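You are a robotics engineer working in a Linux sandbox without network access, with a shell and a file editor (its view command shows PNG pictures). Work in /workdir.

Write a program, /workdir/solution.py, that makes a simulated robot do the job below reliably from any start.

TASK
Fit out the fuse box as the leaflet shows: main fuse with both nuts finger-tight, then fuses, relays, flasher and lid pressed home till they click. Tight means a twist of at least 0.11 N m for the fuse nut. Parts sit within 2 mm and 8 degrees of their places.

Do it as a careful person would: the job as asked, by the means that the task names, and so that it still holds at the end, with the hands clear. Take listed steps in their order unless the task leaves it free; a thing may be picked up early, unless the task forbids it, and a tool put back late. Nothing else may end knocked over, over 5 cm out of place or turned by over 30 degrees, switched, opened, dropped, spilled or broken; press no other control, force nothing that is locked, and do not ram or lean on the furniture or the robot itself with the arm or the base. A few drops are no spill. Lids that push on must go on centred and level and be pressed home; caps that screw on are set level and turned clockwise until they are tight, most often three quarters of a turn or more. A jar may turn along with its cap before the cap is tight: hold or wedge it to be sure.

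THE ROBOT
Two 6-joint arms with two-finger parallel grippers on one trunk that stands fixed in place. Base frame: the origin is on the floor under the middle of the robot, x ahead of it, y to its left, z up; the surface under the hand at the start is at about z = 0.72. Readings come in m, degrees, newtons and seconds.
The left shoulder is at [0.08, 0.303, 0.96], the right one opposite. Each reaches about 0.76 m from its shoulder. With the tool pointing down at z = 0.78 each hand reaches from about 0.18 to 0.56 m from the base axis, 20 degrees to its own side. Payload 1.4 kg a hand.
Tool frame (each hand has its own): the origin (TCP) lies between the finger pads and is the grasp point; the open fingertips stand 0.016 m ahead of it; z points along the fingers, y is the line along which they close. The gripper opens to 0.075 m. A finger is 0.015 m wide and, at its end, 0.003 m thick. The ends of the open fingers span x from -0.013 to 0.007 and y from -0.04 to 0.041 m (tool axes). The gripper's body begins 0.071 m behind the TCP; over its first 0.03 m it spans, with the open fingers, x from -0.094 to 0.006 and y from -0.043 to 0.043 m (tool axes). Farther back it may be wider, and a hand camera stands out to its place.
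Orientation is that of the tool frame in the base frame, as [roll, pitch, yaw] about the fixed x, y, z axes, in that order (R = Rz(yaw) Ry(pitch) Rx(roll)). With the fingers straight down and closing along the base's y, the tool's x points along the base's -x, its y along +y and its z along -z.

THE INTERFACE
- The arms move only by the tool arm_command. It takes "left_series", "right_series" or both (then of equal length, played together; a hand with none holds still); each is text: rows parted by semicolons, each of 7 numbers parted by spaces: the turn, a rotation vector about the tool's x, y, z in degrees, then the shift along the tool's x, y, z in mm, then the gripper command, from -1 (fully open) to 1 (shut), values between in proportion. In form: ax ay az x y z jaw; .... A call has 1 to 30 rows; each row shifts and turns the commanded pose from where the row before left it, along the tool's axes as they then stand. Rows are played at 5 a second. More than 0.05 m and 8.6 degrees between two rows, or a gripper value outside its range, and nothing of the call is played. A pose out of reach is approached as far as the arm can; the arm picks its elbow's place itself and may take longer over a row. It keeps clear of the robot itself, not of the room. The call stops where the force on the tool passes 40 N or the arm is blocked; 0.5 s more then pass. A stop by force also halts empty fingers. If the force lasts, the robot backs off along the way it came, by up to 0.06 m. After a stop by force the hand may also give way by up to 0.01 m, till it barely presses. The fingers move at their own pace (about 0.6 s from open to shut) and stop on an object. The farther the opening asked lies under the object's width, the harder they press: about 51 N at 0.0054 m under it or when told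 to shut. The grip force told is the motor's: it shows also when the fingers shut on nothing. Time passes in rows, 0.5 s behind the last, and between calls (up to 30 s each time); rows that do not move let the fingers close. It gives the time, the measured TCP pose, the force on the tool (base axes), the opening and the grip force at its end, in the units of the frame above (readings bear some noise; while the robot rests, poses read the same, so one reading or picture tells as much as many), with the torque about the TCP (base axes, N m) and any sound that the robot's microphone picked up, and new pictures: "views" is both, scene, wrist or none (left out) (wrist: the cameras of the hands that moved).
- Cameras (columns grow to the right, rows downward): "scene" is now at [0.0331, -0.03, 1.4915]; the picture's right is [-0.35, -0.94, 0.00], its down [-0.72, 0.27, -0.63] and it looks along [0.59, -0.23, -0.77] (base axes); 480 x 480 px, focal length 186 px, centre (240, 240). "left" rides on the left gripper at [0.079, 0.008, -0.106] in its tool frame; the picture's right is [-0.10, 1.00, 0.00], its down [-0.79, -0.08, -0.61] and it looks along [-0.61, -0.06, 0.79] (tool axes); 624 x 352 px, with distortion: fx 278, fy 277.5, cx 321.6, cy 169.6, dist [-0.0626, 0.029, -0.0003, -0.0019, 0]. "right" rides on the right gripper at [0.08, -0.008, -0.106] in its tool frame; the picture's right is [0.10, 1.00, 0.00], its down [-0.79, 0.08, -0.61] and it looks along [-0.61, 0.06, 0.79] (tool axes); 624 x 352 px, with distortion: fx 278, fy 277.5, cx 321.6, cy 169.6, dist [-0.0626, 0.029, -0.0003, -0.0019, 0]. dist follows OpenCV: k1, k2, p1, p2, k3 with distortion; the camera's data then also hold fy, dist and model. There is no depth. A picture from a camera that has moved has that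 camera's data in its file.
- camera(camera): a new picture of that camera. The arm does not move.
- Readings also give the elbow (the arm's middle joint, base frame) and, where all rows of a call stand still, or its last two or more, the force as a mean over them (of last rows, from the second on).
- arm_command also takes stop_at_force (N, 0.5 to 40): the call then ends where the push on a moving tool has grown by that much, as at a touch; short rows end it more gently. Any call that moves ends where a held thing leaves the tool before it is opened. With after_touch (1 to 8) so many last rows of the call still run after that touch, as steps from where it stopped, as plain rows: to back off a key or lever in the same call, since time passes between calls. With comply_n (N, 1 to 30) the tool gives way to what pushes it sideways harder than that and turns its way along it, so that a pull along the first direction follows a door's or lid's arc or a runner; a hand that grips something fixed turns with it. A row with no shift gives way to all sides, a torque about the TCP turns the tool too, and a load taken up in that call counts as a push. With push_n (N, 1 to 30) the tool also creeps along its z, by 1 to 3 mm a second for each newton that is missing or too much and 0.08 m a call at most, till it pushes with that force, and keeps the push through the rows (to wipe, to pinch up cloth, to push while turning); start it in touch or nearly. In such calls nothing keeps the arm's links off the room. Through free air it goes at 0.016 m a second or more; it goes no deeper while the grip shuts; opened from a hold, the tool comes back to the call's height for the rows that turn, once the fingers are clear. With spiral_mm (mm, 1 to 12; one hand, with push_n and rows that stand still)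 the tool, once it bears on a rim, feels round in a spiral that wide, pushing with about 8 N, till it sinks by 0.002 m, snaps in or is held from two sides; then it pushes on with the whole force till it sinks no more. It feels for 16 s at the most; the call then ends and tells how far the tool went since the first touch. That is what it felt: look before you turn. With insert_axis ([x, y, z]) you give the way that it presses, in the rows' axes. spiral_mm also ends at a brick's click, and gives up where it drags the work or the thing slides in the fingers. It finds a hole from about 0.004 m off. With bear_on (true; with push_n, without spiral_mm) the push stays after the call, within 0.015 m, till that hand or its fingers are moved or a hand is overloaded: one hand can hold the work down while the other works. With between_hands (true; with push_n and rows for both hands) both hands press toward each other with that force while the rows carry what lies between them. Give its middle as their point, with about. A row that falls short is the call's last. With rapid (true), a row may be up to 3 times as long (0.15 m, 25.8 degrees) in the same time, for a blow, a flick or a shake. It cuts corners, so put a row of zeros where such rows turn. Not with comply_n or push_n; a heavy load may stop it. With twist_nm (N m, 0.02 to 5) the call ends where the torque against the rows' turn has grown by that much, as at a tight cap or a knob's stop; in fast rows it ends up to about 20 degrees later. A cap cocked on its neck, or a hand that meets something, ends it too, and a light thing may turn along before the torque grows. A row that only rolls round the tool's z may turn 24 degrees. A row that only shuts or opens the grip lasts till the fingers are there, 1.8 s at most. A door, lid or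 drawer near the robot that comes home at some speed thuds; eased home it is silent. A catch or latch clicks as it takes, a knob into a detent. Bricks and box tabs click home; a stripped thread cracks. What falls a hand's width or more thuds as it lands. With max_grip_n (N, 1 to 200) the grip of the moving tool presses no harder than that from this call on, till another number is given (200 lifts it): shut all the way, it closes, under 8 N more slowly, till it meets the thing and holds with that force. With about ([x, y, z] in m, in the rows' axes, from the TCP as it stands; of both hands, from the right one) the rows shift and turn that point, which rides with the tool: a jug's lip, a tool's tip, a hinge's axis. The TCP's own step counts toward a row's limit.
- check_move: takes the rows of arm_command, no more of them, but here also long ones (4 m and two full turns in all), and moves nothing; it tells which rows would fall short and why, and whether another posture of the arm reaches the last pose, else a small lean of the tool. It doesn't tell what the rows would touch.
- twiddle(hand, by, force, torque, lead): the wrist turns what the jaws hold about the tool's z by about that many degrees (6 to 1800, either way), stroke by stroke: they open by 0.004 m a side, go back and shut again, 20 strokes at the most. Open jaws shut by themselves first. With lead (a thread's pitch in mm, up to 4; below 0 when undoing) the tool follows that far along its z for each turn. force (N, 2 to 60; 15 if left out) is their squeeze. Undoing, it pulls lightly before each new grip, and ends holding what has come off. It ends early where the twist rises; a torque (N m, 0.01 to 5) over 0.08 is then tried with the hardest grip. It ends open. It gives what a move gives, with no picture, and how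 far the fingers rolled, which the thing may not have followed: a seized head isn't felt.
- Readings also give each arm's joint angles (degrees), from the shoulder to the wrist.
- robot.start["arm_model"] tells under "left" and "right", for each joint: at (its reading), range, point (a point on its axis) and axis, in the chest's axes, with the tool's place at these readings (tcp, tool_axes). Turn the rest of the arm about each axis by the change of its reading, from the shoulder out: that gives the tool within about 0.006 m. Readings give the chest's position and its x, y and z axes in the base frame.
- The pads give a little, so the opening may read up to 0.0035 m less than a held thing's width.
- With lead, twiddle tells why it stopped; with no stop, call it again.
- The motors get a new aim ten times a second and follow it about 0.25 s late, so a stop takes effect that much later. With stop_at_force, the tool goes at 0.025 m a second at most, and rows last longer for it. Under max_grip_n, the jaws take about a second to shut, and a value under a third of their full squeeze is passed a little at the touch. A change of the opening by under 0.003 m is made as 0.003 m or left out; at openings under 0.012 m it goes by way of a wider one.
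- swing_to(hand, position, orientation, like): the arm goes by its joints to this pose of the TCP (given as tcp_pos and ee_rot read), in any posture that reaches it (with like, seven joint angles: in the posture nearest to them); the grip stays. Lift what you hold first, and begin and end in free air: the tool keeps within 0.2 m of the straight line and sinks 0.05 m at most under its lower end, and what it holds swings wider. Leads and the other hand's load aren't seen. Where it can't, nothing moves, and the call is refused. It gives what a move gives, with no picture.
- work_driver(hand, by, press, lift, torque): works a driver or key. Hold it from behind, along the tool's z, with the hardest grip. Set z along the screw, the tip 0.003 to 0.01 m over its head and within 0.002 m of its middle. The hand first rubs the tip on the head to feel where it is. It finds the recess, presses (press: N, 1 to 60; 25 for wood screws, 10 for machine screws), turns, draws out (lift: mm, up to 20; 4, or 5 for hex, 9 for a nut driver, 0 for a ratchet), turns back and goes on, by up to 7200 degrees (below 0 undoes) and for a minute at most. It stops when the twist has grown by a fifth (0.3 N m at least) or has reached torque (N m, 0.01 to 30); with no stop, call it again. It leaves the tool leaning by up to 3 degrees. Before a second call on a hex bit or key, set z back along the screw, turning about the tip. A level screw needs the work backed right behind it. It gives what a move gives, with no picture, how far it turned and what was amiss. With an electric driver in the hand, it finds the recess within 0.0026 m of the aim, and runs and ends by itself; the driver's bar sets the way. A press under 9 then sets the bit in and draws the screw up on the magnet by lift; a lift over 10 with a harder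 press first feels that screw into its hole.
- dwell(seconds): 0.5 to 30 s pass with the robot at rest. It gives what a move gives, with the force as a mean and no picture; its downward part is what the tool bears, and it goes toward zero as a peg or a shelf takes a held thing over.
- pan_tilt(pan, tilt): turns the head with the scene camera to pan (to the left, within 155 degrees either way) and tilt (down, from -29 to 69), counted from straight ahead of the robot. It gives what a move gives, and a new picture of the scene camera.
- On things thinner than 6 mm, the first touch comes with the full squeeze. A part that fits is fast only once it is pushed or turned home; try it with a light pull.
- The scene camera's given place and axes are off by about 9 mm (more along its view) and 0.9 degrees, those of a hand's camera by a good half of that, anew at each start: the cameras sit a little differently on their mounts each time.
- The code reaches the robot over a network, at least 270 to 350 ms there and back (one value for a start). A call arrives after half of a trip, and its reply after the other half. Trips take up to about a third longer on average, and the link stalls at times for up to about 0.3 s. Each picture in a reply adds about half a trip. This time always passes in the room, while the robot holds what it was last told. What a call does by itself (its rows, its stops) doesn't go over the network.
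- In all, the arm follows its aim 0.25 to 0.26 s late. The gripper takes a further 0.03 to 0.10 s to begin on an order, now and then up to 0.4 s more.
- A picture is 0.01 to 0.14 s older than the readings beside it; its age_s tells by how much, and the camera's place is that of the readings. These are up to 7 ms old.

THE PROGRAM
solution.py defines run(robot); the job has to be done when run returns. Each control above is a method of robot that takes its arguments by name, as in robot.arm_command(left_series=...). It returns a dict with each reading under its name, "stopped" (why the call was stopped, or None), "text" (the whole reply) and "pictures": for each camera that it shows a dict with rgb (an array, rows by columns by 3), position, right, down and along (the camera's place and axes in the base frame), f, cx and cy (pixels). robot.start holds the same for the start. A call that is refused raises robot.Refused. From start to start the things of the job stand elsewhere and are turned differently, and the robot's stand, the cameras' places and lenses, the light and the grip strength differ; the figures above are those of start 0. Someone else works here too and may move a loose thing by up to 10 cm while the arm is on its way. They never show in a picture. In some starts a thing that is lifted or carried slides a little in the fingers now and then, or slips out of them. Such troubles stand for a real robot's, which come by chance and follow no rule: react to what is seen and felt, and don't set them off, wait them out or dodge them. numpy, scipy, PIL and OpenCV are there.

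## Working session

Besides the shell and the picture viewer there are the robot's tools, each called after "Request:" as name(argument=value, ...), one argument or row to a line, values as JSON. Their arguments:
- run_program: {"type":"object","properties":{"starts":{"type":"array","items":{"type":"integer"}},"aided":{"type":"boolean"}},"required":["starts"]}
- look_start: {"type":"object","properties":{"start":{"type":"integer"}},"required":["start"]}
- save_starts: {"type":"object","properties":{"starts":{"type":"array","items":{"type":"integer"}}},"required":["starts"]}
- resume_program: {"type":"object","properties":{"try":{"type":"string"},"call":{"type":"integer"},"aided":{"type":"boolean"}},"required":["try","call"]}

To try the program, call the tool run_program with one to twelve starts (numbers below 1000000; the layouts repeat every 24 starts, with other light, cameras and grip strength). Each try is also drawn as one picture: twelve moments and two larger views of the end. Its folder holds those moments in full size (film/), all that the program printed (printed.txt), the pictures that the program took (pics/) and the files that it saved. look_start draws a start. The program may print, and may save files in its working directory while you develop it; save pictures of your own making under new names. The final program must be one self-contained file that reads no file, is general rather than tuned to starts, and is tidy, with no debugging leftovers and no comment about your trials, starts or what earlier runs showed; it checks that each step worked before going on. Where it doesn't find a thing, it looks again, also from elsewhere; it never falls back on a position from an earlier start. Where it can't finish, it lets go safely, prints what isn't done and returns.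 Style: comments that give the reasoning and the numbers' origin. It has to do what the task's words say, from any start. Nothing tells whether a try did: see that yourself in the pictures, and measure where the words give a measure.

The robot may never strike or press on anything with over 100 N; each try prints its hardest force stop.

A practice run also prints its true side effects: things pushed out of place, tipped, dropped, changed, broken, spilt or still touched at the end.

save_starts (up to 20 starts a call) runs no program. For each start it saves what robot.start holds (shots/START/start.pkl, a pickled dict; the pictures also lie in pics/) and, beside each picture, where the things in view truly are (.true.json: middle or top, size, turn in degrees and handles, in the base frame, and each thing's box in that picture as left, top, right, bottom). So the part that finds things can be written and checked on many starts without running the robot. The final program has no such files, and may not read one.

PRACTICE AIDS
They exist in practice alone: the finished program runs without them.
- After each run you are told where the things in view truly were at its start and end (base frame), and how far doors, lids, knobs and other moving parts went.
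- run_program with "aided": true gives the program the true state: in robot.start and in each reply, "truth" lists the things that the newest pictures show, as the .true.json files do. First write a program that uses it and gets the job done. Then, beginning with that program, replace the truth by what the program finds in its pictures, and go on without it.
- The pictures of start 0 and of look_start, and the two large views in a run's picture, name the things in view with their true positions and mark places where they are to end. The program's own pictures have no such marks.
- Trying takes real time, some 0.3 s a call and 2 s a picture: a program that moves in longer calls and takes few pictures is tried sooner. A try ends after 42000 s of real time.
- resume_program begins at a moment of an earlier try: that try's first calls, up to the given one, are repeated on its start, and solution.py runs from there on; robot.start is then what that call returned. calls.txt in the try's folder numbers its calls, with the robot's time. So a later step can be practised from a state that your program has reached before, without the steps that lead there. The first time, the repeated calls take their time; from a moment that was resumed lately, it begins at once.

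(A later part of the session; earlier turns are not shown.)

```bash
cd /workdir; cat src/s9_fit.py
```

```text
# ---------------------------------------------------------------- fitting

PROBES = 12
FORCES = (5.0, 12.0, 20.0, 27.0, 32.0)        # push fits go home at 5 to 25 N; the arm stops at 40
LID_TILT = 4 * DEG     # one corner can be right down while the others are still clear of the box
NUT_GRIP = 40.0        # N; a nut's flats are 7.2 mm long, so its corners prise the fingers open at 0.29 N m
STROKES = 60           # six turns in the shortest strokes, and some to spare


def say(trouble):
    import traceback; return log('TROUBLE', trouble, '' if isinstance(trouble, Trouble) else traceback.format_exc())  #DBG
    print("Trouble: %s." % trouble)


def next_probe(missed):
    """The likeliest place of a slot, given the places where the part did not go in.  The aim is good
    to about 1.3 mm, and a slot takes a part from about 1 mm off."""
    cells = grid(*[np.arange(-5, 5.1, 0.25) * MM] * 2)
    belief = (1 + ((cells / MM / (3.0, 2.0, 1.0)) ** 2).sum(-1)) ** -3        # the fingers centre it along y
    for place in missed:
        belief *= 1 - 0.9 * np.exp(-(((cells - place)[..., :2] / MM) ** 4).sum(-1))
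    return cells.reshape(-1, 3)[cv2.blur(belief, (7, 7)).argmax()]


class Fitter(Handler):
    def offset(self, hand, seat):
        """How far the held part's foot is from its place, by the box's marks."""
        view, foot = self.look(hand), hand.load.kind.foot
        hand.check_load()
        P = inv(self.box_in(view)) @ view.tool @ hand.grip
        log('at', (apply(P, foot) - apply(seat, foot)) / MM, rotvec(P[:3, :3] @ seat[:3, :3].T) / DEG, hand.force, hand.heard); shot(view, [(hand.load.kind.shape, view.tool @ hand.grip)], 'at')  #DBG
        return apply(P, foot) - apply(seat, foot)

    def set_down(self, hand, seat, aim, margin):
        """Steers the held part by the box's marks to `margin` above the box, `aim` off its seat, and
        lowers it until it touches.  Returns where it has got to."""
        kind = hand.load.kind
        foot = apply(hand.grip, kind.foot)
        way, above = hand.lever(foot)[1], pose(aim + kind.entry * UP) @ seat @ inv(hand.grip)
        hand.go(shift(z=margin + 2 * MM) @ hand.box @ above, learn=False)
        hand.rebase()
        more = hand.settle(lambda view: pose(way / way[2] * margin) @ self.box_in(view) @ above, foot, margin / 5, weight=0.35)
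        hand.dip(1.3 * margin + more, 2.0)
        return self.offset(hand, seat)

    def gauge(self, hand, height):
        """The held part stands on the box, and so should be at its height of entry.  One camera cannot tell
        how far along its line of sight the part is, so that is where most of the error lies.  Returns the correction."""
        ray, up = unit(hand.grip[:3, 3] - hand.eye[:3, 3]), hand.tool()[2, :3]
        ray = ray * (ray @ up) + 0.12 * up        # the other errors are about a third as large
        ray *= np.clip(hand.load.kind.entry - height, -5 * MM, 5 * MM) / (ray @ up)
        hand.grip[:3, 3] += ray
        log('gauge %.1f' % ((hand.load.kind.entry - height) / MM), hand.grip[:3, 3] / MM)  #DBG
        return (inv(hand.box) @ hand.tool())[:3, :3] @ ray

    def push_in(self, hand, seat, height):
        """Presses the held part down for as long as it gives way.  Returns whether it went home, and its height."""
        kind = hand.load.kind
        loose, rest = kind.name in ("main", "nut"), THREAD * (kind.name == "nut")
        for force in (3.0, 3.0, 5.0, 5.0, 8.0) if loose else FORCES:
            if force > (3 if loose else 12) and height > kind.entry - 1.2 * MM:        # it has not found its slot
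                break
            hand.press(shift(z=-np.clip(height - rest, 0, 3 * MM)) @ hand.tool(), apply(hand.grip, kind.foot), -force * UP)
            log('pressed', force, hand.force)  #DBG
            hand.ease()
            height = self.offset(hand, seat)[2]
            if height < rest + 1.5 * MM if loose else hand.clicked():
                return True, height
        return loose and height < rest + 0.35 * (kind.entry - rest), height

    def insert(self, hand, seat):
        """Feels for the held part's slot and presses it home, or sets it on its studs."""
        part, kind = hand.load, hand.load.kind
        if not kind.flat:        # a handover leaves some 2 mm of doubt: set it down beside its slot first
            self.gauge(hand, self.set_down(hand, seat, -3.7 * MM * Y, 4.5 * MM)[2])
        missed, drift = [], np.zeros(3)
        for probe in range(1, PROBES + 1):
            aim = next_probe(missed) - drift
            landed = self.set_down(hand, seat, aim, 2 * MM)
            home, height = self.push_in(hand, seat, landed[2])
            if home:
                return hand.set_opening(hand.opening + RELEASE)
            if height < 0.3 * kind.entry:
                raise Trouble("the %s did not click" % part.name)
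            drift += ((landed - aim) * (1, 1, 0) - drift) / (probe + 1)
            correction = self.gauge(hand, height)
            missed = [place + correction for place in missed + [landed]]
            if probe % 4 == 0:
                before = hand.grip[:3, 3].copy()
                self.hover(hand, seat)
                missed *= bool(np.linalg.norm(hand.grip[:3, 3] - before) < 1.5 * MM)
        raise Trouble("the %s did not go in" % part.name)

    def hook(self, hand, seat, corner):
        """Lowers one corner of the tilted lid beside the box's raised top, draws it against that, and lays
        the lid level.  Returns its height."""
        pivot, inward = np.r_[BOX_HALF, 0] * corner, unit(self.box[:3, :3] @ -corner)
        tilted = pose(pivot, rot(unit(np.cross(UP, corner)) * LID_TILT)) @ pose(-pivot) @ seat @ inv(hand.grip)
        above, rim = pose((4 * corner + 9 * UP) * MM) @ tilted, apply(inv(tilted), pivot)
        hand.go(shift(z=0.012) @ hand.tool(), learn=False)
        hand.go(hand.box @ above)
        hand.rebase()
        hand.settle(lambda view: self.box_in(view) @ above, rim, 1 * MM, weight=0.5)
        hand.press(shift(z=-9 * MM) @ hand.tool(), rim, -1.0 * UP)
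        self.offset(hand, seat)  #DBG
        hand.press(hand.box @ tilted, rim, 4.0 * inward - 1.0 * UP, onward=True)
        self.offset(hand, seat)  #DBG
        hand.press(hand.box @ seat @ inv(hand.grip), apply(hand.grip, hand.load.kind.foot), 5.0 * inward - 5.0 * UP, onward=True)
        self.offset(hand, seat)  #DBG
        hand.ease()
        return self.offset(hand, seat)[2]

    def cover(self, hand, seat):
        """The lid fits round the box's top more closely than the arm can aim, so the top has to guide it."""
        self.gauge(hand, self.set_down(hand, seat, 3 * MM * Y, 4.5 * MM)[2])
        for corner in np.array([(-1, 1, 0), (1, -1, 0), (-1, -1, 0), (1, 1, 0)] * 2):
            home, height = self.push_in(hand, seat, self.hook(hand, seat, corner))
            if home or height < 0.5 * hand.load.kind.entry:
                width, T = hand.opening, hand.tool()
                hand.set_opening(width + 2 * RELEASE)
                for force in FORCES:        # the grip may have held it askew: the fingertips press beside the handle
                    if not hand.clicked():
                        hand.press(shift(z=-4 * MM) @ T, (0, 0, TIP), -force * UP)
                        log('pressed', force, hand.force, (hand.tool() - T)[:3, 3] / MM, hand.heard)  #DBG
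                        hand.ease()
                if hand.clicked():
                    return
                hand.go(shift(z=2 * MM) @ T, learn=False)
                hand.settle(T, within=1 * MM)
                if not self.shut(hand, width + 1 * MM):
                    break
        raise Trouble("the lid did not click")

    def hover(self, hand, seat):
        T = shift(z=hand.load.kind.hover) @ self.box @ seat @ inv(hand.grip)
        if np.linalg.norm((T - hand.tool())[:2, 3]) < 0.01:
            hand.go(T, learn=False)
        self.in_hand(hand, T)

    def place(self, hand):
        """Takes the held part to its seat and fits it."""
        part, kind = hand.load, hand.load.kind
        seat = self.seating(hand, part, inv(hand.grip), hand.opening)[1]
        if seat is None:
            raise Trouble("the %s is badly held" % part.name)
        self.hover(hand, seat)
        hand.box, hand.heard = self.box, ""
        checkpoint(self, 'above ' + part.name)  #DBG
        (self.cover if kind.name == "lid" else self.insert)(hand, seat)
        hand.load, part.T, part.fitted = None, self.box @ shift(z=THREAD * (kind.name == "nut")) @ seat, True
        self.withdraw(hand, 0.03)
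        shot(hand.view(), [(kind.shape, part.T)], 'done')  #DBG

    def turn_nut(self, hand, path, step):
        """Grips the nut at the first pose and turns it to the last, `step` poses at a time.  Returns the
        poses passed, and whether it held still.  The wrist lags by a degree for 0.17 N m, and by up to
        0.9 degrees from its own friction."""
        hand.settle(shift(z=0.6 * NUT_LIFT) @ path[0], within=1.5 * MM)
        hand.settle(lambda view: self.box_in(view) @ inv(self.box) @ path[0], within=0.9 * MM)
        hand.jaw = 1.0
        hand.play([hand.command] * 4, max_grip_n=NUT_GRIP)
        least, clockwise = hand.opening, np.sign(hand.solve(path[-1])[5] - hand.q[5])
        for k in range(1, len(path), step):
            postures = [hand.solve(T) for T in path[k:k + step]]
            try:
                if not 10.5 * MM < hand.opening < 15.5 * MM:
                    raise Trouble("the fingers are off the nut")
                hand.follow(postures, learn=False, push=2.0)
            except Trouble:
                log('  OFF the nut', k * 5, hand.opening, hand.stop)  #DBG
                return path[:k], False
            least, lag = min(least, hand.opening), (postures[-1][5] - hand.q[5]) * clockwise
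            log('  turn', k * 5, '%.4f' % hand.opening, '%.2f' % (lag / DEG), hand.force, hand.moment[2], hand.heard)  #DBG
            if lag > (0.7 if hand.opening > least + 0.6 * MM else 1.6) * DEG:
                return path[:k + step], True
        return path, False

    def screw(self, part):
        """Runs a nut down its stud, stroke by stroke, until it has twice in a row withstood the fingers."""
        hand, held = self.fitting_grips(part)[0][1], 0
        hand.box = self.box
        hand.set_opening(NUT_OPENING)
        for _ in range(STROKES):
            height = max(0.0, THREAD - PITCH * part.turned / (2 * np.pi))
            part.T, low = self.box @ shift(z=height) @ part.seat, height < 1 * MM
            path = self.stroke(hand, part, height)
            if held == 2 or path is None or part.turned > 11 * 2 * np.pi:
                break
            log('stroke %.0f' % (part.turned / DEG), len(path) * 5 - 5, hand.solve(path[0]) / DEG, hand.solve(path[-1]) / DEG)  #DBG
            self.travel(hand, hand.solve(shift(z=NUT_LIFT) @ path[0]))
            path, stuck = self.turn_nut(hand, path, 2 if low else 12)
            sixths = 0 if stuck and low else round((len(path) - 1) / 12)
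            held = 0 if sixths else held + stuck
            part.turned += sixths * 60 * DEG
            hand.set_opening(NUT_OPENING)
            hand.follow([hand.solve(shift(z=NUT_LIFT) @ T) for T in [path[-1], *path[:0:-3], path[0]]])
        hand.play([hand.command], max_grip_n=200)
        self.withdraw(hand, 0.02)
        if held < 2:
            raise Trouble("the %s does not tighten" % part.name)

    def recover(self):
        """After a mishap: hands clear, and what they hold back on the bench."""
        for hand in self.hands:
            hand.play([hand.q.copy()], max_grip_n=200)
            if hand.load is not None:
                hand.load.T = hand.tool() @ hand.grip
            if not hand.holding():
                if hand.load is not None:
                    hand.load.T[2, 3], hand.load = self.bench, None
                hand.set_opening(hand.opening + RELEASE * (hand.jaw == 1))
        for hand in sorted(self.hands, key=lambda hand: hand.load is not None):
            if self.room(hand, hand.tool())[0] < 0.015:
                self.withdraw(hand)
            elif np.linalg.norm((hand.tool() - self.other(hand).tool())[:3, 3]) < 0.06:
                self.back_away(hand)
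        for hand in self.hands:
            if hand.load is not None:
                self.put_down(hand, self.fitting_grips(hand.load))

    def persist(self, step, part, tries):
        """Takes a step with a part; after a mishap it looks for the part and tries anew."""
        for attempt in range(tries):
            try:
                if attempt or any(hand.load for hand in self.hands):
                    self.recover()
                if not part.fitted and (attempt or part.T is None):
                    self.search_again(part)
                if part.T is None:
                    print("The %s was not found." % part.name)
                    break
                return step(part)
            except (Trouble, self.robot.Refused, ValueError, IndexError) as trouble:
                say(trouble)
                checkpoint(self, 'trouble')  #DBG
        self.clear_hands()

    def clear_hands(self):
        for _ in range(3):
            try:
                self.recover()
                for hand in sorted(self.hands, key=lambda hand: -abs(hand.tool()[1, 3])):
                    self.park(hand)
                return
            except (Trouble, self.robot.Refused) as trouble:
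                say(trouble)

    def gather(self, part):
        """Moves a part nearer now if the ones that are fitted before it would stand in the way."""
        for limit in (AWKWARD, AWKWARD, np.inf):
            later = copy.copy(self)
            later.parts = [copy.copy(other) for other in self.parts[:self.parts.index(part)]] + self.parts[self.parts.index(part):]
            for other in later.parts[:self.parts.index(part)]:
                other.T = self.box @ other.seat
            if apply(inv(self.box), part.T[:3, 3])[0] < 0 or any(option[0] < AWKWARD for option in later.fetches(part)):
                return
            self.improve(part, self.fitting_grips(part), limit)

    def fit(self, part):
        if not part.fitted:
            self.place(self.bring(part))
        if part.kind.name == "nut":
            self.screw(part)
        part.done = True
        log('RESULT', part.name); checkpoint(self, 'done ' + part.name)  #DBG

    def prepare(self):
        for hand in self.hands:
            self.park(hand)
        self.find_box()
        for hand in self.nearest_first(self.box[:3, 3]):
            self.study_box(hand, (38, 135), 10)
            self.study_box(hand, (23, 30), 4)        # some errors show only when the arm is stretched
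        self.block = self.box @ BLOCK_PLACE
        checkpoint(self, 'calibrated')  #DBG
        self.search(self.parts)
        checkpoint(self, 'found')  #DBG

    def fit_all(self):
        """Follows the leaflet.  Nuts go only onto the main fuse, and the lid only onto a finished box."""
        main, lid = self.parts[0], self.parts[-1]
        for part in self.parts[1:-1]:
            if part.T is not None and not part.fitted:
                self.persist(self.gather, part, 2)
        checkpoint(self, 'gathered')  #DBG
        for part in 2 * self.parts:
            before = self.parts[:-1] if part is lid else [main] * (part.kind.name == "nut")
            if not part.done and all(other.done for other in before):
                self.persist(self.fit, part, 5)


def run(robot):
    fitter = Fitter(robot)
    try:
        fitter.prepare()
        fitter.fit_all()
    except (Trouble, robot.Refused) as trouble:
        say(trouble)
    if fitter.box is not None:
        fitter.clear_hands()
    missing = [part.name for part in fitter.parts if not part.done]
    print("Not done: " + ", ".join(missing) if missing else "The fuse box is fitted out.")
```

```bash
cd /workdir; cat src/s3_box.py; cat tools/mc.py
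```

```text
# ---------------------------------------------------------------- the fuse box
# Box frame: origin in the middle of the top, x to the back (the blade fuses are in front), y to the
# left.  All figures were measured on a mosaic of hand-camera pictures of the top.

BOX_HALF = np.array([67.5, 95.0]) * MM
BOX_HEIGHT = 28 * MM
# The white print: centre of brightness x, y, middle x, y, size x, y and amount of white (mm, mm2).
MARKS = np.array(
    [(23.97, 70.16, 23.5, 70.1, 10.8, 22.0, 105), (24.43, 23.09, 23.5, 23.1, 10.8, 21.2, 95),
     (24.17, -23.89, 23.5, -23.9, 10.8, 22.0, 107), (23.71, -70.47, 23.7, -69.7, 5.0, 27.3, 63),
     (-12.36, 74.46, -12.3, 74.3, 6.4, 14.2, 38), (-12.40, 36.23, -12.3, 36.3, 6.4, 14.4, 38),
     (-16.34, -42.46, -16.3, -42.8, 5.8, 36.3, 106)]
    + [(x, y, -60.3, 70 - 20 * k, 6.6, 4.8 if white < 20 else 9.2, white) for k, (x, y, white) in enumerate(
        [(-60.48, 69.84, 27), (-60.44, 49.80, 27), (-60.36, 29.97, 29), (-60.43, 9.79, 27),
         (-60.29, -10.05, 30), (-60.37, -30.19, 29), (-60.21, -49.81, 17), (-60.32, -69.87, 30)])])
MARK_POINTS = np.c_[MARKS[:, :2] * MM, np.zeros(len(MARKS))]
STUDS = np.array([(0.5, -18.0, 0.0), (0.5, -68.0, 0.0)]) * MM
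STUD_TOP = 19 * MM
CASE = brick((-68, -95.5, -28), (68, 95.5, 0), None)
LEDGE = brick((-72.5, -100, -12), (72.5, 100, -6), None)        # the lid rests on it
FLANGES = brick((-60, -119, -28), (60, 119, -24), None)
BOLTS = [prism(5.5, -24, -20, None, 8, at) for at in itertools.product((-45, 45), (-110, 110))]
POSTS = [prism(4, 0, STUD_TOP / MM, None, 8, stud[:2] / MM) for stud in STUDS]
# A wooden parts block lies beside the box.  Behind them stands the leaflet, leaning back by 36 degrees.
BLOCK = brick((-84, -104, -28), (84, 104, -12), None)
BLOCK_PLACE = shift(0.01, -0.255)
LEAFLET = brick((0, -210, 0), (60, 210, 330), None)
LEAFLET_LEAN = turn(y=36 * DEG)
NEIGHBOUR = brick((-100, 530, -28), (400, 1000, 50), None)        # the things of another job
# The box is bolted to the bench, which stands in a corner of the room under a window sill.
BENCH = brick((-335, -620, -28), (440, 1000, 32), None)
WALLS = [brick((-900, -800, -30), (450, -620, 900), None), brick((-900, -800, 180), (-100, -565, 260), None)]


def sketch_box(xs, ys):
    """The box's top as a grey picture over a grid of the box frame."""
    P = grid(xs, ys)[..., :2]
    image = np.where((np.abs(P) < BOX_HALF).all(-1), 0.0, 0.35)
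    for _, _, x, y, dx, dy, white in MARKS:
        image[(np.abs(P / MM - (x, y)) < (dx / 2, dy / 2)).all(-1)] = white / (dx * dy)
    return image.astype(np.float32)


def best_matches(image, draw, yaws, count=1, valid=None):
    """Correlates `image` with the templates draw(yaw); returns (score, yaw, row, column) peaks."""
    scores = []
    for yaw in yaws:
        template = draw(yaw)
        pad = [(n // 2, n // 2) for n in template.shape[:2]] + [(0, 0)] * (image.ndim - 2)
        scores.append(cv2.matchTemplate(np.pad(image, pad), template, cv2.TM_CCORR) / np.linalg.norm(template))
    scores, peaks = np.array(scores), []
    for _ in range(count):
        k, row, column = np.unravel_index(scores.argmax(), scores.shape)
        peaks.append((scores[k, row, column], yaws[k], row, column))
        scores[:, max(0, row - 20):row + 20, max(0, column - 20):column + 20] = -np.inf
    return peaks


def box_candidates(view, bench):
    """Likely box poses in a head picture: a dark slab with the brown parts block on its right."""
    cell = 4 * MM
    xs, ys = np.arange(0.2, 0.9, cell), np.arange(-0.7, 0.7, cell)
    uv = view.project(grid(xs, ys, bench + 0.02))
    logs = np.log(view.sample(uv) + 8)
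    planes = np.dstack([logs.mean(2), 2 * (logs[..., 0] - logs[..., 2])])
    planes -= np.median(planes[40:110, 90:260], axis=(0, 1))
    planes = np.clip(planes, -0.8, 0.8) * view.sample(uv, view.free)[..., None]

    def draw(yaw):
        P = np.abs(apply(turn(z=-yaw), grid(*[np.arange(-90, 91) * cell] * 2))[..., None, :2] - [(0, 0), (0.01, -0.255)])
        box, block = ((P[..., k, :] < half).all(-1) for k, half in enumerate((BOX_HALF, (0.084, 0.104))))
        around = (P[..., 0, :] < BOX_HALF + 0.04).all(-1) & ~box
        return (box[..., None] * [-1, -0.7] + around[..., None] * [0.6, 0.4] + block[..., None] * [0, 0.6]).astype(np.float32)

    peaks = best_matches(planes.astype(np.float32), draw, np.arange(-60, 61, 4) * DEG, 3)
    return [shift(xs[row], ys[column], bench + BOX_HEIGHT) @ turn(z=yaw) for _, yaw, row, column in peaks]


def search_marks(view, box):
    """The box's pose as this view has it, searched up to 70 mm and 14 degrees around `box`."""
    cell = 1.5 * MM
    xs, ys = np.arange(-100, 101) * cell, np.arange(-120, 121) * cell
    best = None
    for rise in (-0.015, 0.0, 0.015):
        uv = view.project(apply(box, grid(xs, ys, rise)))
        grey, free = view.sample(uv).min(-1), view.sample(uv, view.free)
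        ground = cv2.morphologyEx(cv2.GaussianBlur(grey, (0, 0), 0.7), cv2.MORPH_OPEN, np.ones((11, 11)))
        dark = ground < np.percentile(grey[60:140, 70:170], 30) * 1.5 + 5
        marks = cv2.GaussianBlur(np.clip((grey - ground) / (ground + 30), 0, 1.5) * dark * free, (0, 0), 1.5)
        top = cv2.GaussianBlur(sketch_box(xs[50:-50], ys[50:-50]) * (np.abs(grid(xs[50:-50], ys[50:-50])[..., :2]) < BOX_HALF).all(-1),
                               (0, 0), 1.5)
        top -= cv2.GaussianBlur(top, (0, 0), 6)
        middle = (top.shape[1] // 2, top.shape[0] // 2)
        peak = best_matches(marks, lambda yaw: cv2.warpAffine(top, cv2.getRotationMatrix2D(middle, yaw / DEG, 1), top.shape[::-1]),
                            np.arange(-14, 15, 2) * DEG)[0]
        if best is None or peak[0] > best[0]:
            best = peak[0], box @ shift(xs[peak[2]], ys[peak[3]], rise) @ turn(z=peak[1])
    return best[1]


def measure_marks(view, box, free, margin):
    """Centres of brightness of the marks that lie in plain sight: their numbers and pixels.

    Blur does not move such a centre.  A mark that is partly covered shows too little or too much
    white, compared with the others, and is left out.
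    """
    found = []
    for k, (_, _, x, y, dx, dy, white) in enumerate(MARKS):
        xs, ys = (c + np.arange(-n, n + 1) * 0.4 for c, n in ((x, int((dx / 2 + margin) / 0.4)), (y, int((dy / 2 + margin) / 0.4))))
        P = grid(xs * MM, ys * MM)
        uv = view.project(apply(box, P))
        if view.sample(uv, free).min() < 1:
            continue
        grey = view.sample(uv).min(-1)
        ground = np.percentile(np.r_[grey[0], grey[-1], grey[:, 0], grey[:, -1]], 40)
        weight = np.clip(grey - ground - 0.08 * (grey.max() - ground), 0, None)
        if grey.max() > 1.25 * ground + 8:
            centre = (P * weight[..., None]).sum((0, 1)) / weight.sum()
            found.append((k, weight.sum() / white, *view.project(apply(box, centre))))
    found = np.array(found).reshape(-1, 4)
    if len(found):
        found = found[np.abs(np.log(found[:, 1] / np.median(found[:, 1]))) < 0.45]
    return found[:, 0].astype(int), found[:, 2:]


def sight_box(view, box, covers=(), loose=False):
    """The box's pose as this view has it, starting from `box`; None if too few marks fit.

    `covers` are convex bodies in the box frame that may hide marks.  With `loose` the start is
    taken to be rough in all six degrees of freedom; otherwise height and tilt are trusted more.
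    """
    prior = np.array([20, 20, 20, 100, 100, 100] if loose else [4, 4, 1.0, 5, 5, 15]) * MM
    d = np.zeros(6)
    for margin in (4.0, 3.5, 3.0, 2.8, 2.8) if loose else (3.3, 2.8, 2.8):
        seen = nudge(box, d)
        free = view.free * view.outside([apply(seen, body) for body in [post.corners for post in POSTS] + list(covers)])
        marks, uv = measure_marks(view, seen, free, margin)
        if len(marks) < 2:
            return None
        fit = least_squares(lambda x: np.r_[(view.project(apply(nudge(box, x * prior), MARK_POINTS[marks])) - uv).ravel() / 0.3, x],
                            d / prior, loss="soft_l1", max_nfev=15)
        d = fit.x * prior
    good = np.linalg.norm(fit.fun[:-6].reshape(-1, 2), axis=1) < 2.5
    view.marks = marks[good], uv[good]
    if good.sum() < max(7 if loose else 2, 0.6 * len(marks)):
        return None
    return nudge(box, d)
"""mc.py make : samples of shifted parts without an easy grip -> dev/hard.pkl ;  mc.py run i n [ids] : dry-run them"""
import sys; sys.path.insert(0,'/workdir/tools')
from dry import *
def base():
    B={}
    for s,r in states(): B[s%24]=r
    B[15].parts[3].T=B[15].parts[3].T.copy(); B[15].parts[3].T[:3,3]=apply(B[15].box,np.array([-220,-287,-22.1])*MM)
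    B[18]=state('044_start42','found')
    for r in B.values():
        for p,n in zip(r.parts,parts_list()): p.seat=n.seat
    return B
def setup(B,lay,k,late,T):
    r=dry(B[lay])
    for p in r.parts[:k] if late else ():
        p.T=r.box@p.seat; p.fitted=p.done=True
    if T is not None: r.parts[k].T=T
    return r,r.parts[k]
def outcome(r,p,late,seed=0,noise=True):
    rng=np.random.default_rng(seed); k=r.parts.index(p)
    def drag(s,q,h,path,m):
        T=q.T; s.story.append('drag%.0f'%(np.linalg.norm(m)/MM)); Fitter.drag(s,q,h,path,m)
        if noise:
            n=min(1,(0.015+rng.exponential(0.15))/np.linalg.norm(m)); m=m*n+np.cross(UP,unit(m))*(rng.normal()*3*MM if n==1 else rng.choice([-1,1])*12*MM)
            N=pose(T[:3,3]+m,rot(UP*rng.normal()*15*DEG)@T[:3,:3]); skin=q.kind.shape.edges[0].astype(np.float32)
            if clearances(N[None],skin,0*skin[:,0],s.solids([q]))[0]>0: q.T=N
    Dry.drag=drag
    if not late:
        if 0<k<17: r.persist(r.gather,p,2)
        for o in r.parts[:k]: o.T=r.box@o.seat; o.fitted=o.done=True
    def get(p): r.bring(p); p.done=True
    r.persist(get,p,3)
    return p.done,' | '.join(' '.join(st) for _,_,st in r.all)
if __name__=='__main__':
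  B=base()
  if sys.argv[1]=='make':
    rng=np.random.default_rng(int(sys.argv[2])); hard=[]; n=0; t=time.time()
    while n<900:
        lay=rng.choice(list(B)); k=rng.integers(18); late=rng.random()<0.5
        r,p=setup(B,lay,k,late,None)
        if p.T is None or r.plugged(p): continue
        a=rng.uniform(0,7); up=p.kind.up(p.T); d=rng.uniform(.04,.1); ax=p.T[:3,:3]@(X if abs(up[2])>.5 else Z)
        T=p.kind.resting(up,p.T[0,3]+d*np.cos(a),p.T[1,3]+d*np.sin(a),heading(ax)+rng.uniform(-.4,.4),r.bench)
        skin=p.kind.shape.edges[0].astype(np.float32)
        if clearances(T[None],skin,0*skin[:,0],r.solids([p]))[0]<8*MM or r.from_edge(apply(T,skin)).min()<0.015: continue
        n+=1; r,p=setup(B,lay,k,True,T); f=r.fetches(p)
        if not f or f[0][0]>AWKWARD: hard.append((lay,k,late,T))
    pickle.dump(hard,open('/workdir/dev/hard%s.pkl'%sys.argv[2],'wb')); print(n,len(hard),time.time()-t)
  else:
    H=sum([pickle.load(open(f,'rb')) for f in sorted(glob.glob('/workdir/dev/hard?.pkl'))],[])
    ids=[int(x) for x in sys.argv[4:]] or range(len(H))
    for i in list(ids)[int(sys.argv[2])::int(sys.argv[3])]:
        lay,k,late,T=H[i]; r,p=setup(B,*H[i]); t=time.time(); ok,story=outcome(r,p,late,i)
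        print(i,'OK  ' if ok else 'FAIL','L%d k%d'%(lay,k),'late' if late else 'early',(T[:2,3]/MM).astype(int),'r%.0f'%(min(np.linalg.norm((T[:3,3]-h.shoulder)[:2]) for h in r.hands)/MM),'%.0fs'%(time.time()-t),story.replace('no grip can lift the '+p.name,'nogrip')[:170],flush=True)
```

```bash
cd /workdir; cat src/s6_find.py; sleep 120; echo; cat /tmp/mc1.txt | tail -20; grep -c . /tmp/mc0.txt; grep FAIL /tmp/mc0.txt
```

```text
# ---------------------------------------------------------------- finding the parts

# Large parts first, so that their pins do not pass for small ones; those that look alike compete.
SEARCH_ORDER = (("lid",), ("main", "relay", "flasher"), ("cartridge",), ("blade",), ("nut",))


def local_peaks(values, radius, least):
    """The rows and columns of the local maxima, highest first."""
    top = cv2.dilate(values, np.ones((2 * radius + 1,) * 2))
    places = np.argwhere((values == top) & (values > least))
    return places[np.argsort(-values[tuple(places.T)])]


def is_black(T, views):
    """Whether the top of a relay-sized thing is black (0.6 of the bench's brightness or less) or grey (0.9 or more)."""
    top = T[:3, 3] + grid(*[np.arange(-8, 9, 2) * MM] * 2, 12 * MM)
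    return bool(np.median([view.colour(view.project(top), "shade") for view in views]) < -0.14)


def gleam(kind, T, views):
    """How much a thing looks like bare steel, from 0 to 1: in places as bright as the bench, in others half as bright."""
    spots = apply(T, 0.9 * kind.shape.skin[kind.colour][0])[None]
    dull, bright = np.mean([np.percentile(view.colour(view.project(spots), "shade"), (5, 85)) for view in views], 0)
    return np.clip([(bright + 0.17) / 0.12, 0.4 + (bright - dull) / 0.6], 0, 1).prod()


def hollow(T, views):
    """Whether the top of a nut shows its hole, which is at least a quarter darker than the metal round it."""
    rim = prism(5.3, 4, 5, None, 12).corners[None, 1::2]
    metal, hole = [np.mean([view.colour(view.project(apply(T, rim * (size, size, 1))), "shade") for view in views]) for size in (1, 0.3)]
    return metal - hole > 0.07


class Finder(Room):
    def paint(self, view, wanted=None):
        """Works out the colours of a picture.  Known things that share a part's colour count as unseen."""
        def clear_of(T, *bodies):
            return view.outside([apply(T, fill(cuboid(body.corners.min(0), body.corners.max(0)), 0.05)) for body in bodies], 1)

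        lid = self.parts[-1]
        view.free = view.free * clear_of(np.eye(4), PLATE) * (1 - clear_of(self.box, BENCH))
        if self.leaflet is not None:
            view.free = view.free * clear_of(self.leaflet, brick((-4, -225, 0), (60, 225, 330), None))
        case, block = clear_of(self.box, CASE, LEDGE, *BOLTS, *POSTS), clear_of(self.block, BLOCK)
        bench = 1 - clear_of(self.box, brick((-280, -500, -29), (190, 300, -28), None))
        classify(view, bench * view.free * case * block > 0, clear_of(self.box, FLANGES) == 0)
        haze = 1 if lid.T is None or lid is wanted else clear_of(lid.T, lid.kind.shape.solids[1])
        for colour, seen in ("dark", case * block), ("neutral", case * haze), ("black", case), ("warm", block):
            view.colours[colour][seen == 0] = 128

    def level(self, points):
        """Height of whatever lies under the points, loose things aside."""
        height = np.full(np.shape(points)[:-1], self.bench)
        for body in FLANGES, *BOLTS, CASE, BLOCK:
            flat = apply(inv(self.block if body is BLOCK else self.box), points)[..., :2]
            low, high = body.corners.min(0), body.corners.max(0)
            height[((flat > low[:2]) & (flat < high[:2])).all(-1)] = self.box[2, 3] + high[2]
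        return height

    def rested(self, kind, T):
        """The poses T, raised or lowered until the part bears on what is under it."""
        points = kind.shape.edges[0, ::3] @ T[:, :3, :3].transpose(0, 2, 1)
        heights = (self.level(T[:, None, :3, 3] + 0.85 * points) - points[..., 2]).max(1)
        return poses(np.c_[T[:, :2, 3], heights], T[:, :3, :3])

    def unhidden(self, view, point, without=()):
        """A mask of the pixels in which no known thing stands between the camera and `point`."""
        bodies = []
        for S, half in self.solids([self.parts[-1], *without]):        # the lid is clear
            here, eye = apply(inv(S), [point, view.centre])
            k = (np.abs(here) - half).argmax()        # the face that parts the body from the point
            if 0 < abs(here[k]) - half[k] < 0.08 and eye[k] * np.sign(here[k]) < half[k] and half.max() < 0.15:
                bodies.append(apply(S, fill(cuboid(-half, half), 0.05)))
        return view.outside(bodies, 1)

    def showing(self, views, point, size, count=3):
        """The views that show a thing of this size at `point` best: whole, near and steep."""
        spots, ranked, clear = cuboid((-size, -size, 0), (size, size, size / 2))[None], [], []
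        for view in views:
            ray, share = view.centre - point, view.sample(view.project(point + 1.3 * spots), view.free).mean()
            if ray @ view.T[:3, 2] < 0 and share > 0.6:
                ranked.append((ray @ ray / ray[2] / share ** 4, view))
        for rank, view in sorted(ranked, key=lambda item: item[0])[:2 * count]:
            mask = self.unhidden(view, point)
            share = view.sample(view.project(point + 0.6 * spots), mask).mean()
            if share > 0.3:
                clear.append((rank / share ** 4, view, mask))
        clear.sort(key=lambda item: item[0])
        return [view.masked(mask) for rank, view, mask in clear[:count] if rank < 2.5 * clear[0][0]]

    def find_leaflet(self, views):
        """The leaflet's foot is a long white strip."""
        for view in views:
            self.paint(view)
        cell = 2 * MM
        xs, ys = np.arange(0.1, 0.34, cell), np.arange(-0.4, 0.5, cell)
        paper = evidence(views, apply(self.box, grid(xs, ys, -BOX_HEIGHT)), "neutral")

        def draw(yaw):
            x, y, _ = np.moveaxis(apply(turn(z=-yaw), grid(np.arange(-30, 31) * cell, np.arange(-125, 126) * cell)), -1, 0)
            return np.where((x > 0) & (np.abs(y) < 0.21), 1, -1).astype(np.float32) * (np.abs(x) < 0.016) * (np.abs(y) < 0.245)

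        _, yaw, row, column = best_matches(paper, draw, np.arange(-10, 10.1, 0.5) * DEG)[0]
        self.leaflet = self.box @ shift(xs[row], ys[column], -BOX_HEIGHT) @ turn(z=yaw) @ LEAFLET_LEAN

    def block_astray(self, view):
        """Whether a painted view shows wood where the block should not be."""
        around = apply(self.block, grid(*[np.arange(-0.22, 0.22, 4 * MM)] * 2, BLOCK.corners[:, 2].max()))
        wood = evidence([view.masked(view.outside([apply(self.block, fill(BLOCK.corners, 0.05))]))], around, "wood")
        return (cv2.erode(wood, np.ones((3, 3))) > 0.3).sum() > 8        # more than any brown part makes

    def find_block(self):
        """The block is loose, so it may have been moved."""
        views = self.pictures([(apply(self.block, (0, y, 0)), -UP) for y in (-0.06, 0.06)], 0.28)
        for view in views:
            self.paint(view)
        cell = 2 * MM
        xs, ys = np.arange(-0.3, 0.3, cell), np.arange(-0.56, 0.0, cell)
        wood = evidence(views, apply(self.box, grid(xs, ys, BLOCK.corners[:, 2].max())), "wood")

        def draw(yaw):
            beyond = (np.abs(apply(turn(z=-yaw), grid(*[np.arange(-78, 79) * cell] * 2))) - BLOCK.corners.max(0))[..., :2].max(-1)
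            return (-np.sign(beyond) * (beyond < 0.015)).astype(np.float32)

        _, yaw, row, column = best_matches(wood, draw, np.arange(-90, 90, 2) * DEG)[0]
        T = self.box @ shift(xs[row], ys[column]) @ turn(z=yaw)
        self.block = fit_edges(Shape([BLOCK], False), T, views, np.array([3, 3, 0.1, 0.1, 0.1, 2]) * U6)[0]

    def fit_resting(self, kind, up, point, views):
        """The pose near `point` at which a part that lies with `up` upward best explains the views."""
        score = functools.partial(agreement, kind.shape, views=views)
        x, y, yaw = combinations(point[0] + np.array([-3, 3]) * MM, point[1] + np.array([-3, 3]) * MM, np.arange(0, 360, 15) * DEG)
        T = kind.resting(up, x, y, yaw, self.level(point))
        if kind.name == "flasher":        # it may have rolled
            T = np.concatenate([T @ turn(z=roll * DEG) for roll in (0, 45, 90, 135)])
        T = evolve(score, T, np.array([2, 2, 0, 0, 0, 8]) * U6)
        around = self.level(point + cuboid((-1, -1, 0), (1, 1, 0)) * kind.shape.high.max() * 1.3)
        level = self.sharpen(kind, T, views, [2, 2, 0.1, 0.1, 0.1, 8])
        if kind.name == "lid" or np.ptp(around) < 1 * MM:
            return level
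        T = evolve(score, T[None], np.array([3, 3, 0, 14, 14, 8]) * U6, 7, mend=functools.partial(self.rested, kind))
        leaning = self.sharpen(kind, T, views, [2, 2, 0.7, 5, 5, 8])
        return leaning if leaning[0] > level[0] - 0.03 else level

    def sharpen(self, kind, T, views, spread):
        """Draws the pose onto the edges; returns how well it then fits, and the pose."""
        sharp, _ = fit_edges(kind.shape, T, views, spread * U6, reach=6 if kind.name == "lid" else 3)
        before, after = overlap(kind.shape, T, views), overlap(kind.shape, sharp, views)
        return (after, sharp) if after > before - 0.12 else (before, T)

    def candidates(self, kind, views, ground):
        """Scores, poses and views of the likeliest parts of a kind that lie on the points `ground`."""
        points = ground + (0, 0, kind.resting(kind.ups[0], 0, 0, 0.0, 0)[2, 3] + 1 * MM)
        plane = evidence(views, points, kind.colour)
        if kind.name == "lid":        # its dark handle lies in the middle of a haze
            plane = np.minimum(plane, 3 * cv2.blur(evidence(views, points, "haze"), (45, 45)))
        width = np.prod(kind.half) ** (1 / 3) / np.linalg.norm(points[1, 0] - points[0, 0])
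        blobs = cv2.GaussianBlur(plane.clip(0), (0, 0), 0.6 * width) - cv2.GaussianBlur(plane.clip(0), (0, 0), 1.5 * width)
        peaks = [point for point in points[tuple(local_peaks(blobs, int(1.5 * width), 0.08).T)] if not self.occupied(point)]
        options, upset = [], any(part.upset for part in self.parts if part.kind is kind and part.T is None)
        for point in peaks[:9 if kind.colour in ("neutral", "dark") else 5]:
            seen = self.showing(views, point, kind.half.max())
            if seen:
                fits = [self.fit_resting(kind, kind.ups[0], point, seen)]
                odd = 0.2 < fits[0][0] < 0.6 and kind.colour not in ("neutral", "dark")
                if odd or upset and not (kind.name == "nut" and hollow(fits[0][1], seen)):
                    ups = kind.ups[1:-1 if kind.name == "blade" and point[2] < self.bench + 0.015 else None]        # it stands only in a slot
                    fits += [(score - 0.1, T) for up in ups for score, T in [self.fit_resting(kind, up, point, seen)]]
                    log('faces', kind.name, np.array([(s, crispness(kind.shape, T, seen)) for s, T in fits]).ravel())  #DBG
                score, T = max(fits, key=lambda fit: fit[0] * crispness(kind.shape, fit[1], seen) ** 2)
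                options.append((score * gleam(kind, T, seen) if kind.name == "nut" else score, T, seen))
        return [option for option in options if self.possible(kind, option[1])]

    def possible(self, kind, T):
        """Black things may pass for the lid's handle, but then the lid would be inside a fixture."""
        points = apply(shift(z=6 * MM) @ T, kind.shape.edges[0]).astype(np.float32)
        return kind.name != "lid" or clearances(np.eye(4)[None], points, 0 * points[:, 0], self.solids(self.parts))[0] > -5 * MM

    def occupied(self, point):
        bodies = [bounds(body, part.T) for part in self.parts if part.T is not None for body in part.kind.shape.solids]
        return any(np.all(np.abs(apply(inv(S), point)) < half + 3 * MM) for S, half in bodies + [bounds(post, self.box) for post in POSTS])

    def detect(self, views, least):
        """Places those parts that are missing and that the views show with a score over `least`."""
        for view in views:
            self.paint(view)
        ground = apply(self.box, grid(np.arange(-0.32, 0.32, 2 * MM), np.arange(-0.56, 0.52, 2 * MM)))
        ground[..., 2] = self.level(ground)
        for names in SEARCH_ORDER:
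            missing = [part for part in self.parts if part.T is None and part.kind.name in names]
            options = [(*option, kind) for kind in dict.fromkeys(part.kind for part in missing) for option in self.candidates(kind, views, ground)]
            for score, T, seen, kind in sorted(options, key=lambda option: -option[0]):
                part = next((part for part in missing if part.T is None and part.kind is kind and part.black in (None, is_black(T, seen))), None)
                if score > 0.15: log('cand', kind.colour, kind.name, '%.2f' % score, apply(inv(self.box), T[:3, 3]) / MM, part is not None and not self.occupied(T[:3, 3]))  #DBG
                if part is not None and score > least and not self.occupied(T[:3, 3]):
                    part.T = read_print(kind, T, views, self.bodies(self.parts[-1:]))
                    part.score = score  #DBG
            if missing and "lid" in names:
                for view in views:
                    self.paint(view)

    def survey(self, step=0.0):
        """Views of the whole bench around the box; `step` shifts them."""
        places = [(x, y) for x in (-0.22, -0.11, 0.0, 0.1, 0.19) for y in (0.27, 0.1, -0.07, -0.24, -0.41)] + [(-0.08, 0.44), (0.1, 0.44)]
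        return self.pictures([(apply(self.box, (x - step / 2, y + step, -BOX_HEIGHT)), -UP) for x, y in places], 0.26)

    def close_looks(self, parts):
        """Near views of parts; of those with print on their head, from both ends."""
        return self.pictures([(part.T[:3, 3], unit(-UP + side * part.T[:3, 2] * (1, 1, 0))) for part in parts
                              if part.kind.name != "lid" for side in ((0.8, -0.8) if part.kind.name in PRINTED else (0,))], 0.17)

    def confirm(self, views):
        """Takes near views of all that might be a missing part, and places those that hold up."""
        for view in views:
            self.paint(view)
        if any(map(self.block_astray, views)):
            self.find_block()
        for _ in range(2):
            missing = [part for part in self.parts if part.T is None]
            self.detect(views, 0.15)
            guessed = [part for part in missing if part.T is not None]
            if guessed:
                views += self.close_looks(guessed)
                for part in guessed:
                    part.T = None
                self.detect(views, 0.33)
            if not guessed or all(part.T is not None for part in missing):
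                break

    def search(self, wanted, near=None):
        """Finds the wanted parts: first around the point `near`, then all over the bench."""
        if near is not None:
            spots = near * (1, 1, 0) + self.bench * UP + np.array([(-0.05, 0, 0), (0.05, 0.04, 0), (0.05, -0.04, 0)])
            self.confirm(self.pictures([(spot, -UP) for spot in spots], 0.24))
        for step in (0.0, 0.08, -0.05):
            if any(part.T is None for part in wanted):
                views = self.survey(step)
                if self.leaflet is None:
                    self.find_leaflet(views)
                for part in self.parts:        # one may have been moved, or taken for another
                    part.upset |= part.T is None and step != 0
                    part.T = part.T if part.fitted else None
                self.confirm(views)
        for part in wanted: log('FOUND', part.name, *(() if part.T is None else ('%.2f' % part.score, part.T[:3, 3], part.T[2, :3])))  #DBG

    def search_again(self, part):
        near, part.T, part.upset = None if part.T is None else part.T[:3, 3], None, True
        self.search([part], near)

    def locate(self, part, view, read=True):
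        """Corrects a lying part's pose by a near view.  Returns False if that shows it is not there."""
        kind, turning = part.kind, 3 if part.kind.name == "flasher" else 7        # a round thing looks alike from all sides
        self.paint(view, part)
        view = view.masked(self.unhidden(view, part.T[:3, 3], [part]))
        shown = view.sample(view.project(apply(part.T, kind.opaque.edges[:1])), view.free).mean()
        T = evolve(functools.partial(agreement, kind.shape, views=[view]), part.T[None], np.array([2.5, 2.5, 0.5, 0, 0, turning]) * U6)
        score, T = self.sharpen(kind, T, [view], [2, 2, 0.7, 0.5, 0.5, turning])
        T = slide(T, part.T, view, np.array([2, 2, 0.7]))
        better = crispness(kind.shape, T, [view]) > 0.9 * crispness(kind.shape, part.T, [view])
        log('locate', part.name, '%.2f shown %.2f' % (score, shown), better, (T - part.T)[:3, 3] / MM, rotvec(T[:3, :3] @ part.T[:3, :3].T) / DEG); shot(view, [(kind.shape, T)], 'loc %.2f %.2f %d' % (score, shown, better))  #DBG
        if better and score > (0.25 if shown > 0.8 else 0.45):
            part.T = read_print(kind, T, [view], self.bodies([part, self.parts[-1]])) if read else T
        return score > 0.25 or shown < 0.6

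    def trace_held(self, kind, T, views, sideways, depth):
        """The pose of a held part as the last view has it.  It is sought within 6 mm along the tool's x, and
        `sideways` mm along its y; `depth` tells how likely it is to be off along z, compared with x."""
        view, bare = copy.copy(views[-1]), [copy.copy(view) for view in views]
        fingers = [(Solid(corners / MM, None), hand.tool()) for hand in self.hands for corners in finger_solids(hand.opening + 1.5 * MM)]
        for other in bare:
            other.T, other.free = view.T, view.outside([])
        self.paint(view)
        view = view.masked(view.outside([apply(S, body.corners) for body, S in fingers], 2))
        steps = grid(np.arange(-6, 6.1, 0.25), np.linspace(-sideways, sideways, int(6 * sideways) + 1)).reshape(-1, 3)
        options = poses(T[:3, 3] + steps @ view.tool[:3, :3].T * MM, T[:3, :3])
        score = match_edges(kind.opaque, T, bare, fingers, options[:, :3, 3] - T[:3, 3]) - 0.08 * np.log(1 + (steps ** 2).sum(1))
        if kind.colour not in ("neutral", "dark"):
            area, right, wrong = coverage(kind.shape, options, [view])[:, 0]
            score += 6 * (right - wrong) / area
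        seen = slide(options[score.argmax()], T, view, np.array([1, min(sideways / 3, 1), depth]), view.tool[:3, :3])
        log('held', view.hand.side, '%.2f' % score.max(), (seen - T)[:3, 3] @ view.tool[:3, :3] / MM); shot(bare[-1], [(kind.opaque, seen)], 'hand'); keep_held(view, kind, T, self)  #DBG
        return seen

    def in_hand(self, hand, T):
        """Goes to the pose T, and sees whether the held part has slid.  A picture from a little to the
        side tells its edges from those of the things behind it."""
        aside = T @ poses(cuboid((5, 5, 0), (-5, -5, 0)) * MM, np.eye(3))
        self.travel(hand, hand.solve(aside[np.nan_to_num(hand.postures(aside, STRETCHED)[:, 2]).argmax()]))
        kind, first = hand.load.kind, self.look(hand)
        hand.go(T)
        view = self.look(hand)
        hand.check_load()
        seen = self.trace_held(kind, view.tool @ hand.grip, [first, view], 0.7, 0.6)
        hand.grip = inv(view.tool) @ (read_print(kind, seen, [view]) if kind.name == "flasher" else seen)
        hand.grip[1, 3] = np.clip(hand.grip[1, 3], -0.7 * MM, 0.7 * MM)        # the fingers centre it

    def box_in(self, view):
        """The box's pose as a picture has it, or else as the last one had it."""
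        hand, covers = view.hand, [(part.kind, part.T) for part in self.parts if part.fitted]
        if hand.load is not None:
            covers.append((hand.load.kind, view.tool @ hand.grip))
        box = sight_box(view, self.box, [apply(inv(self.box) @ T, body.corners).clip((-1, -1, 0)) for kind, T in covers
                                         for body in kind.shape.solids[:1 if kind.name == "lid" else None]])     # the lid is clear
        log('box', *(() if box is None else (view.marks[0], between(self.box, box) / U6)))  #DBG
        hand.box = hand.box if box is None else box
        return hand.box

1 FAIL L6 k6 late [159  89] r233 166s (8)l-20 lay0 !!nogrip !!nogrip 166s
3 OK   L20 k10 late [ 639 -582] r645 4s drag40 r50 lay0 l0
5 OK   L23 k16 early [ 760 -287] r700 4s drag90 | r40 lay0 l0
7 OK   L12 k17 early [777 259] r719 2s drag100 l40 lay1 r48
9 FAIL L12 k4 early [ 802 -303] r743 35s !!nogrip !!nogrip 17s | !!nogrip !!nogrip 18s
11 OK   L9 k9 early [ 732 -104] r700 6s drag95 | r50 lay0 r0
13 OK   L0 k15 late [658 -41] r652 7s drag45 r40t-12 lay0 l0
21
30 FAIL L12 k7 early [773  24] r765 16s (17)l50 lay1 !!nogrip !!nogrip | !!nogrip !!nogrip
34 FAIL L16 k14 late [ 744 -578] r739 8s drag100 !!nogrip !!nogrip
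40 FAIL L17 k9 late [ 150 -130] r192 87s !!nogrip !!nogrip 87s
```

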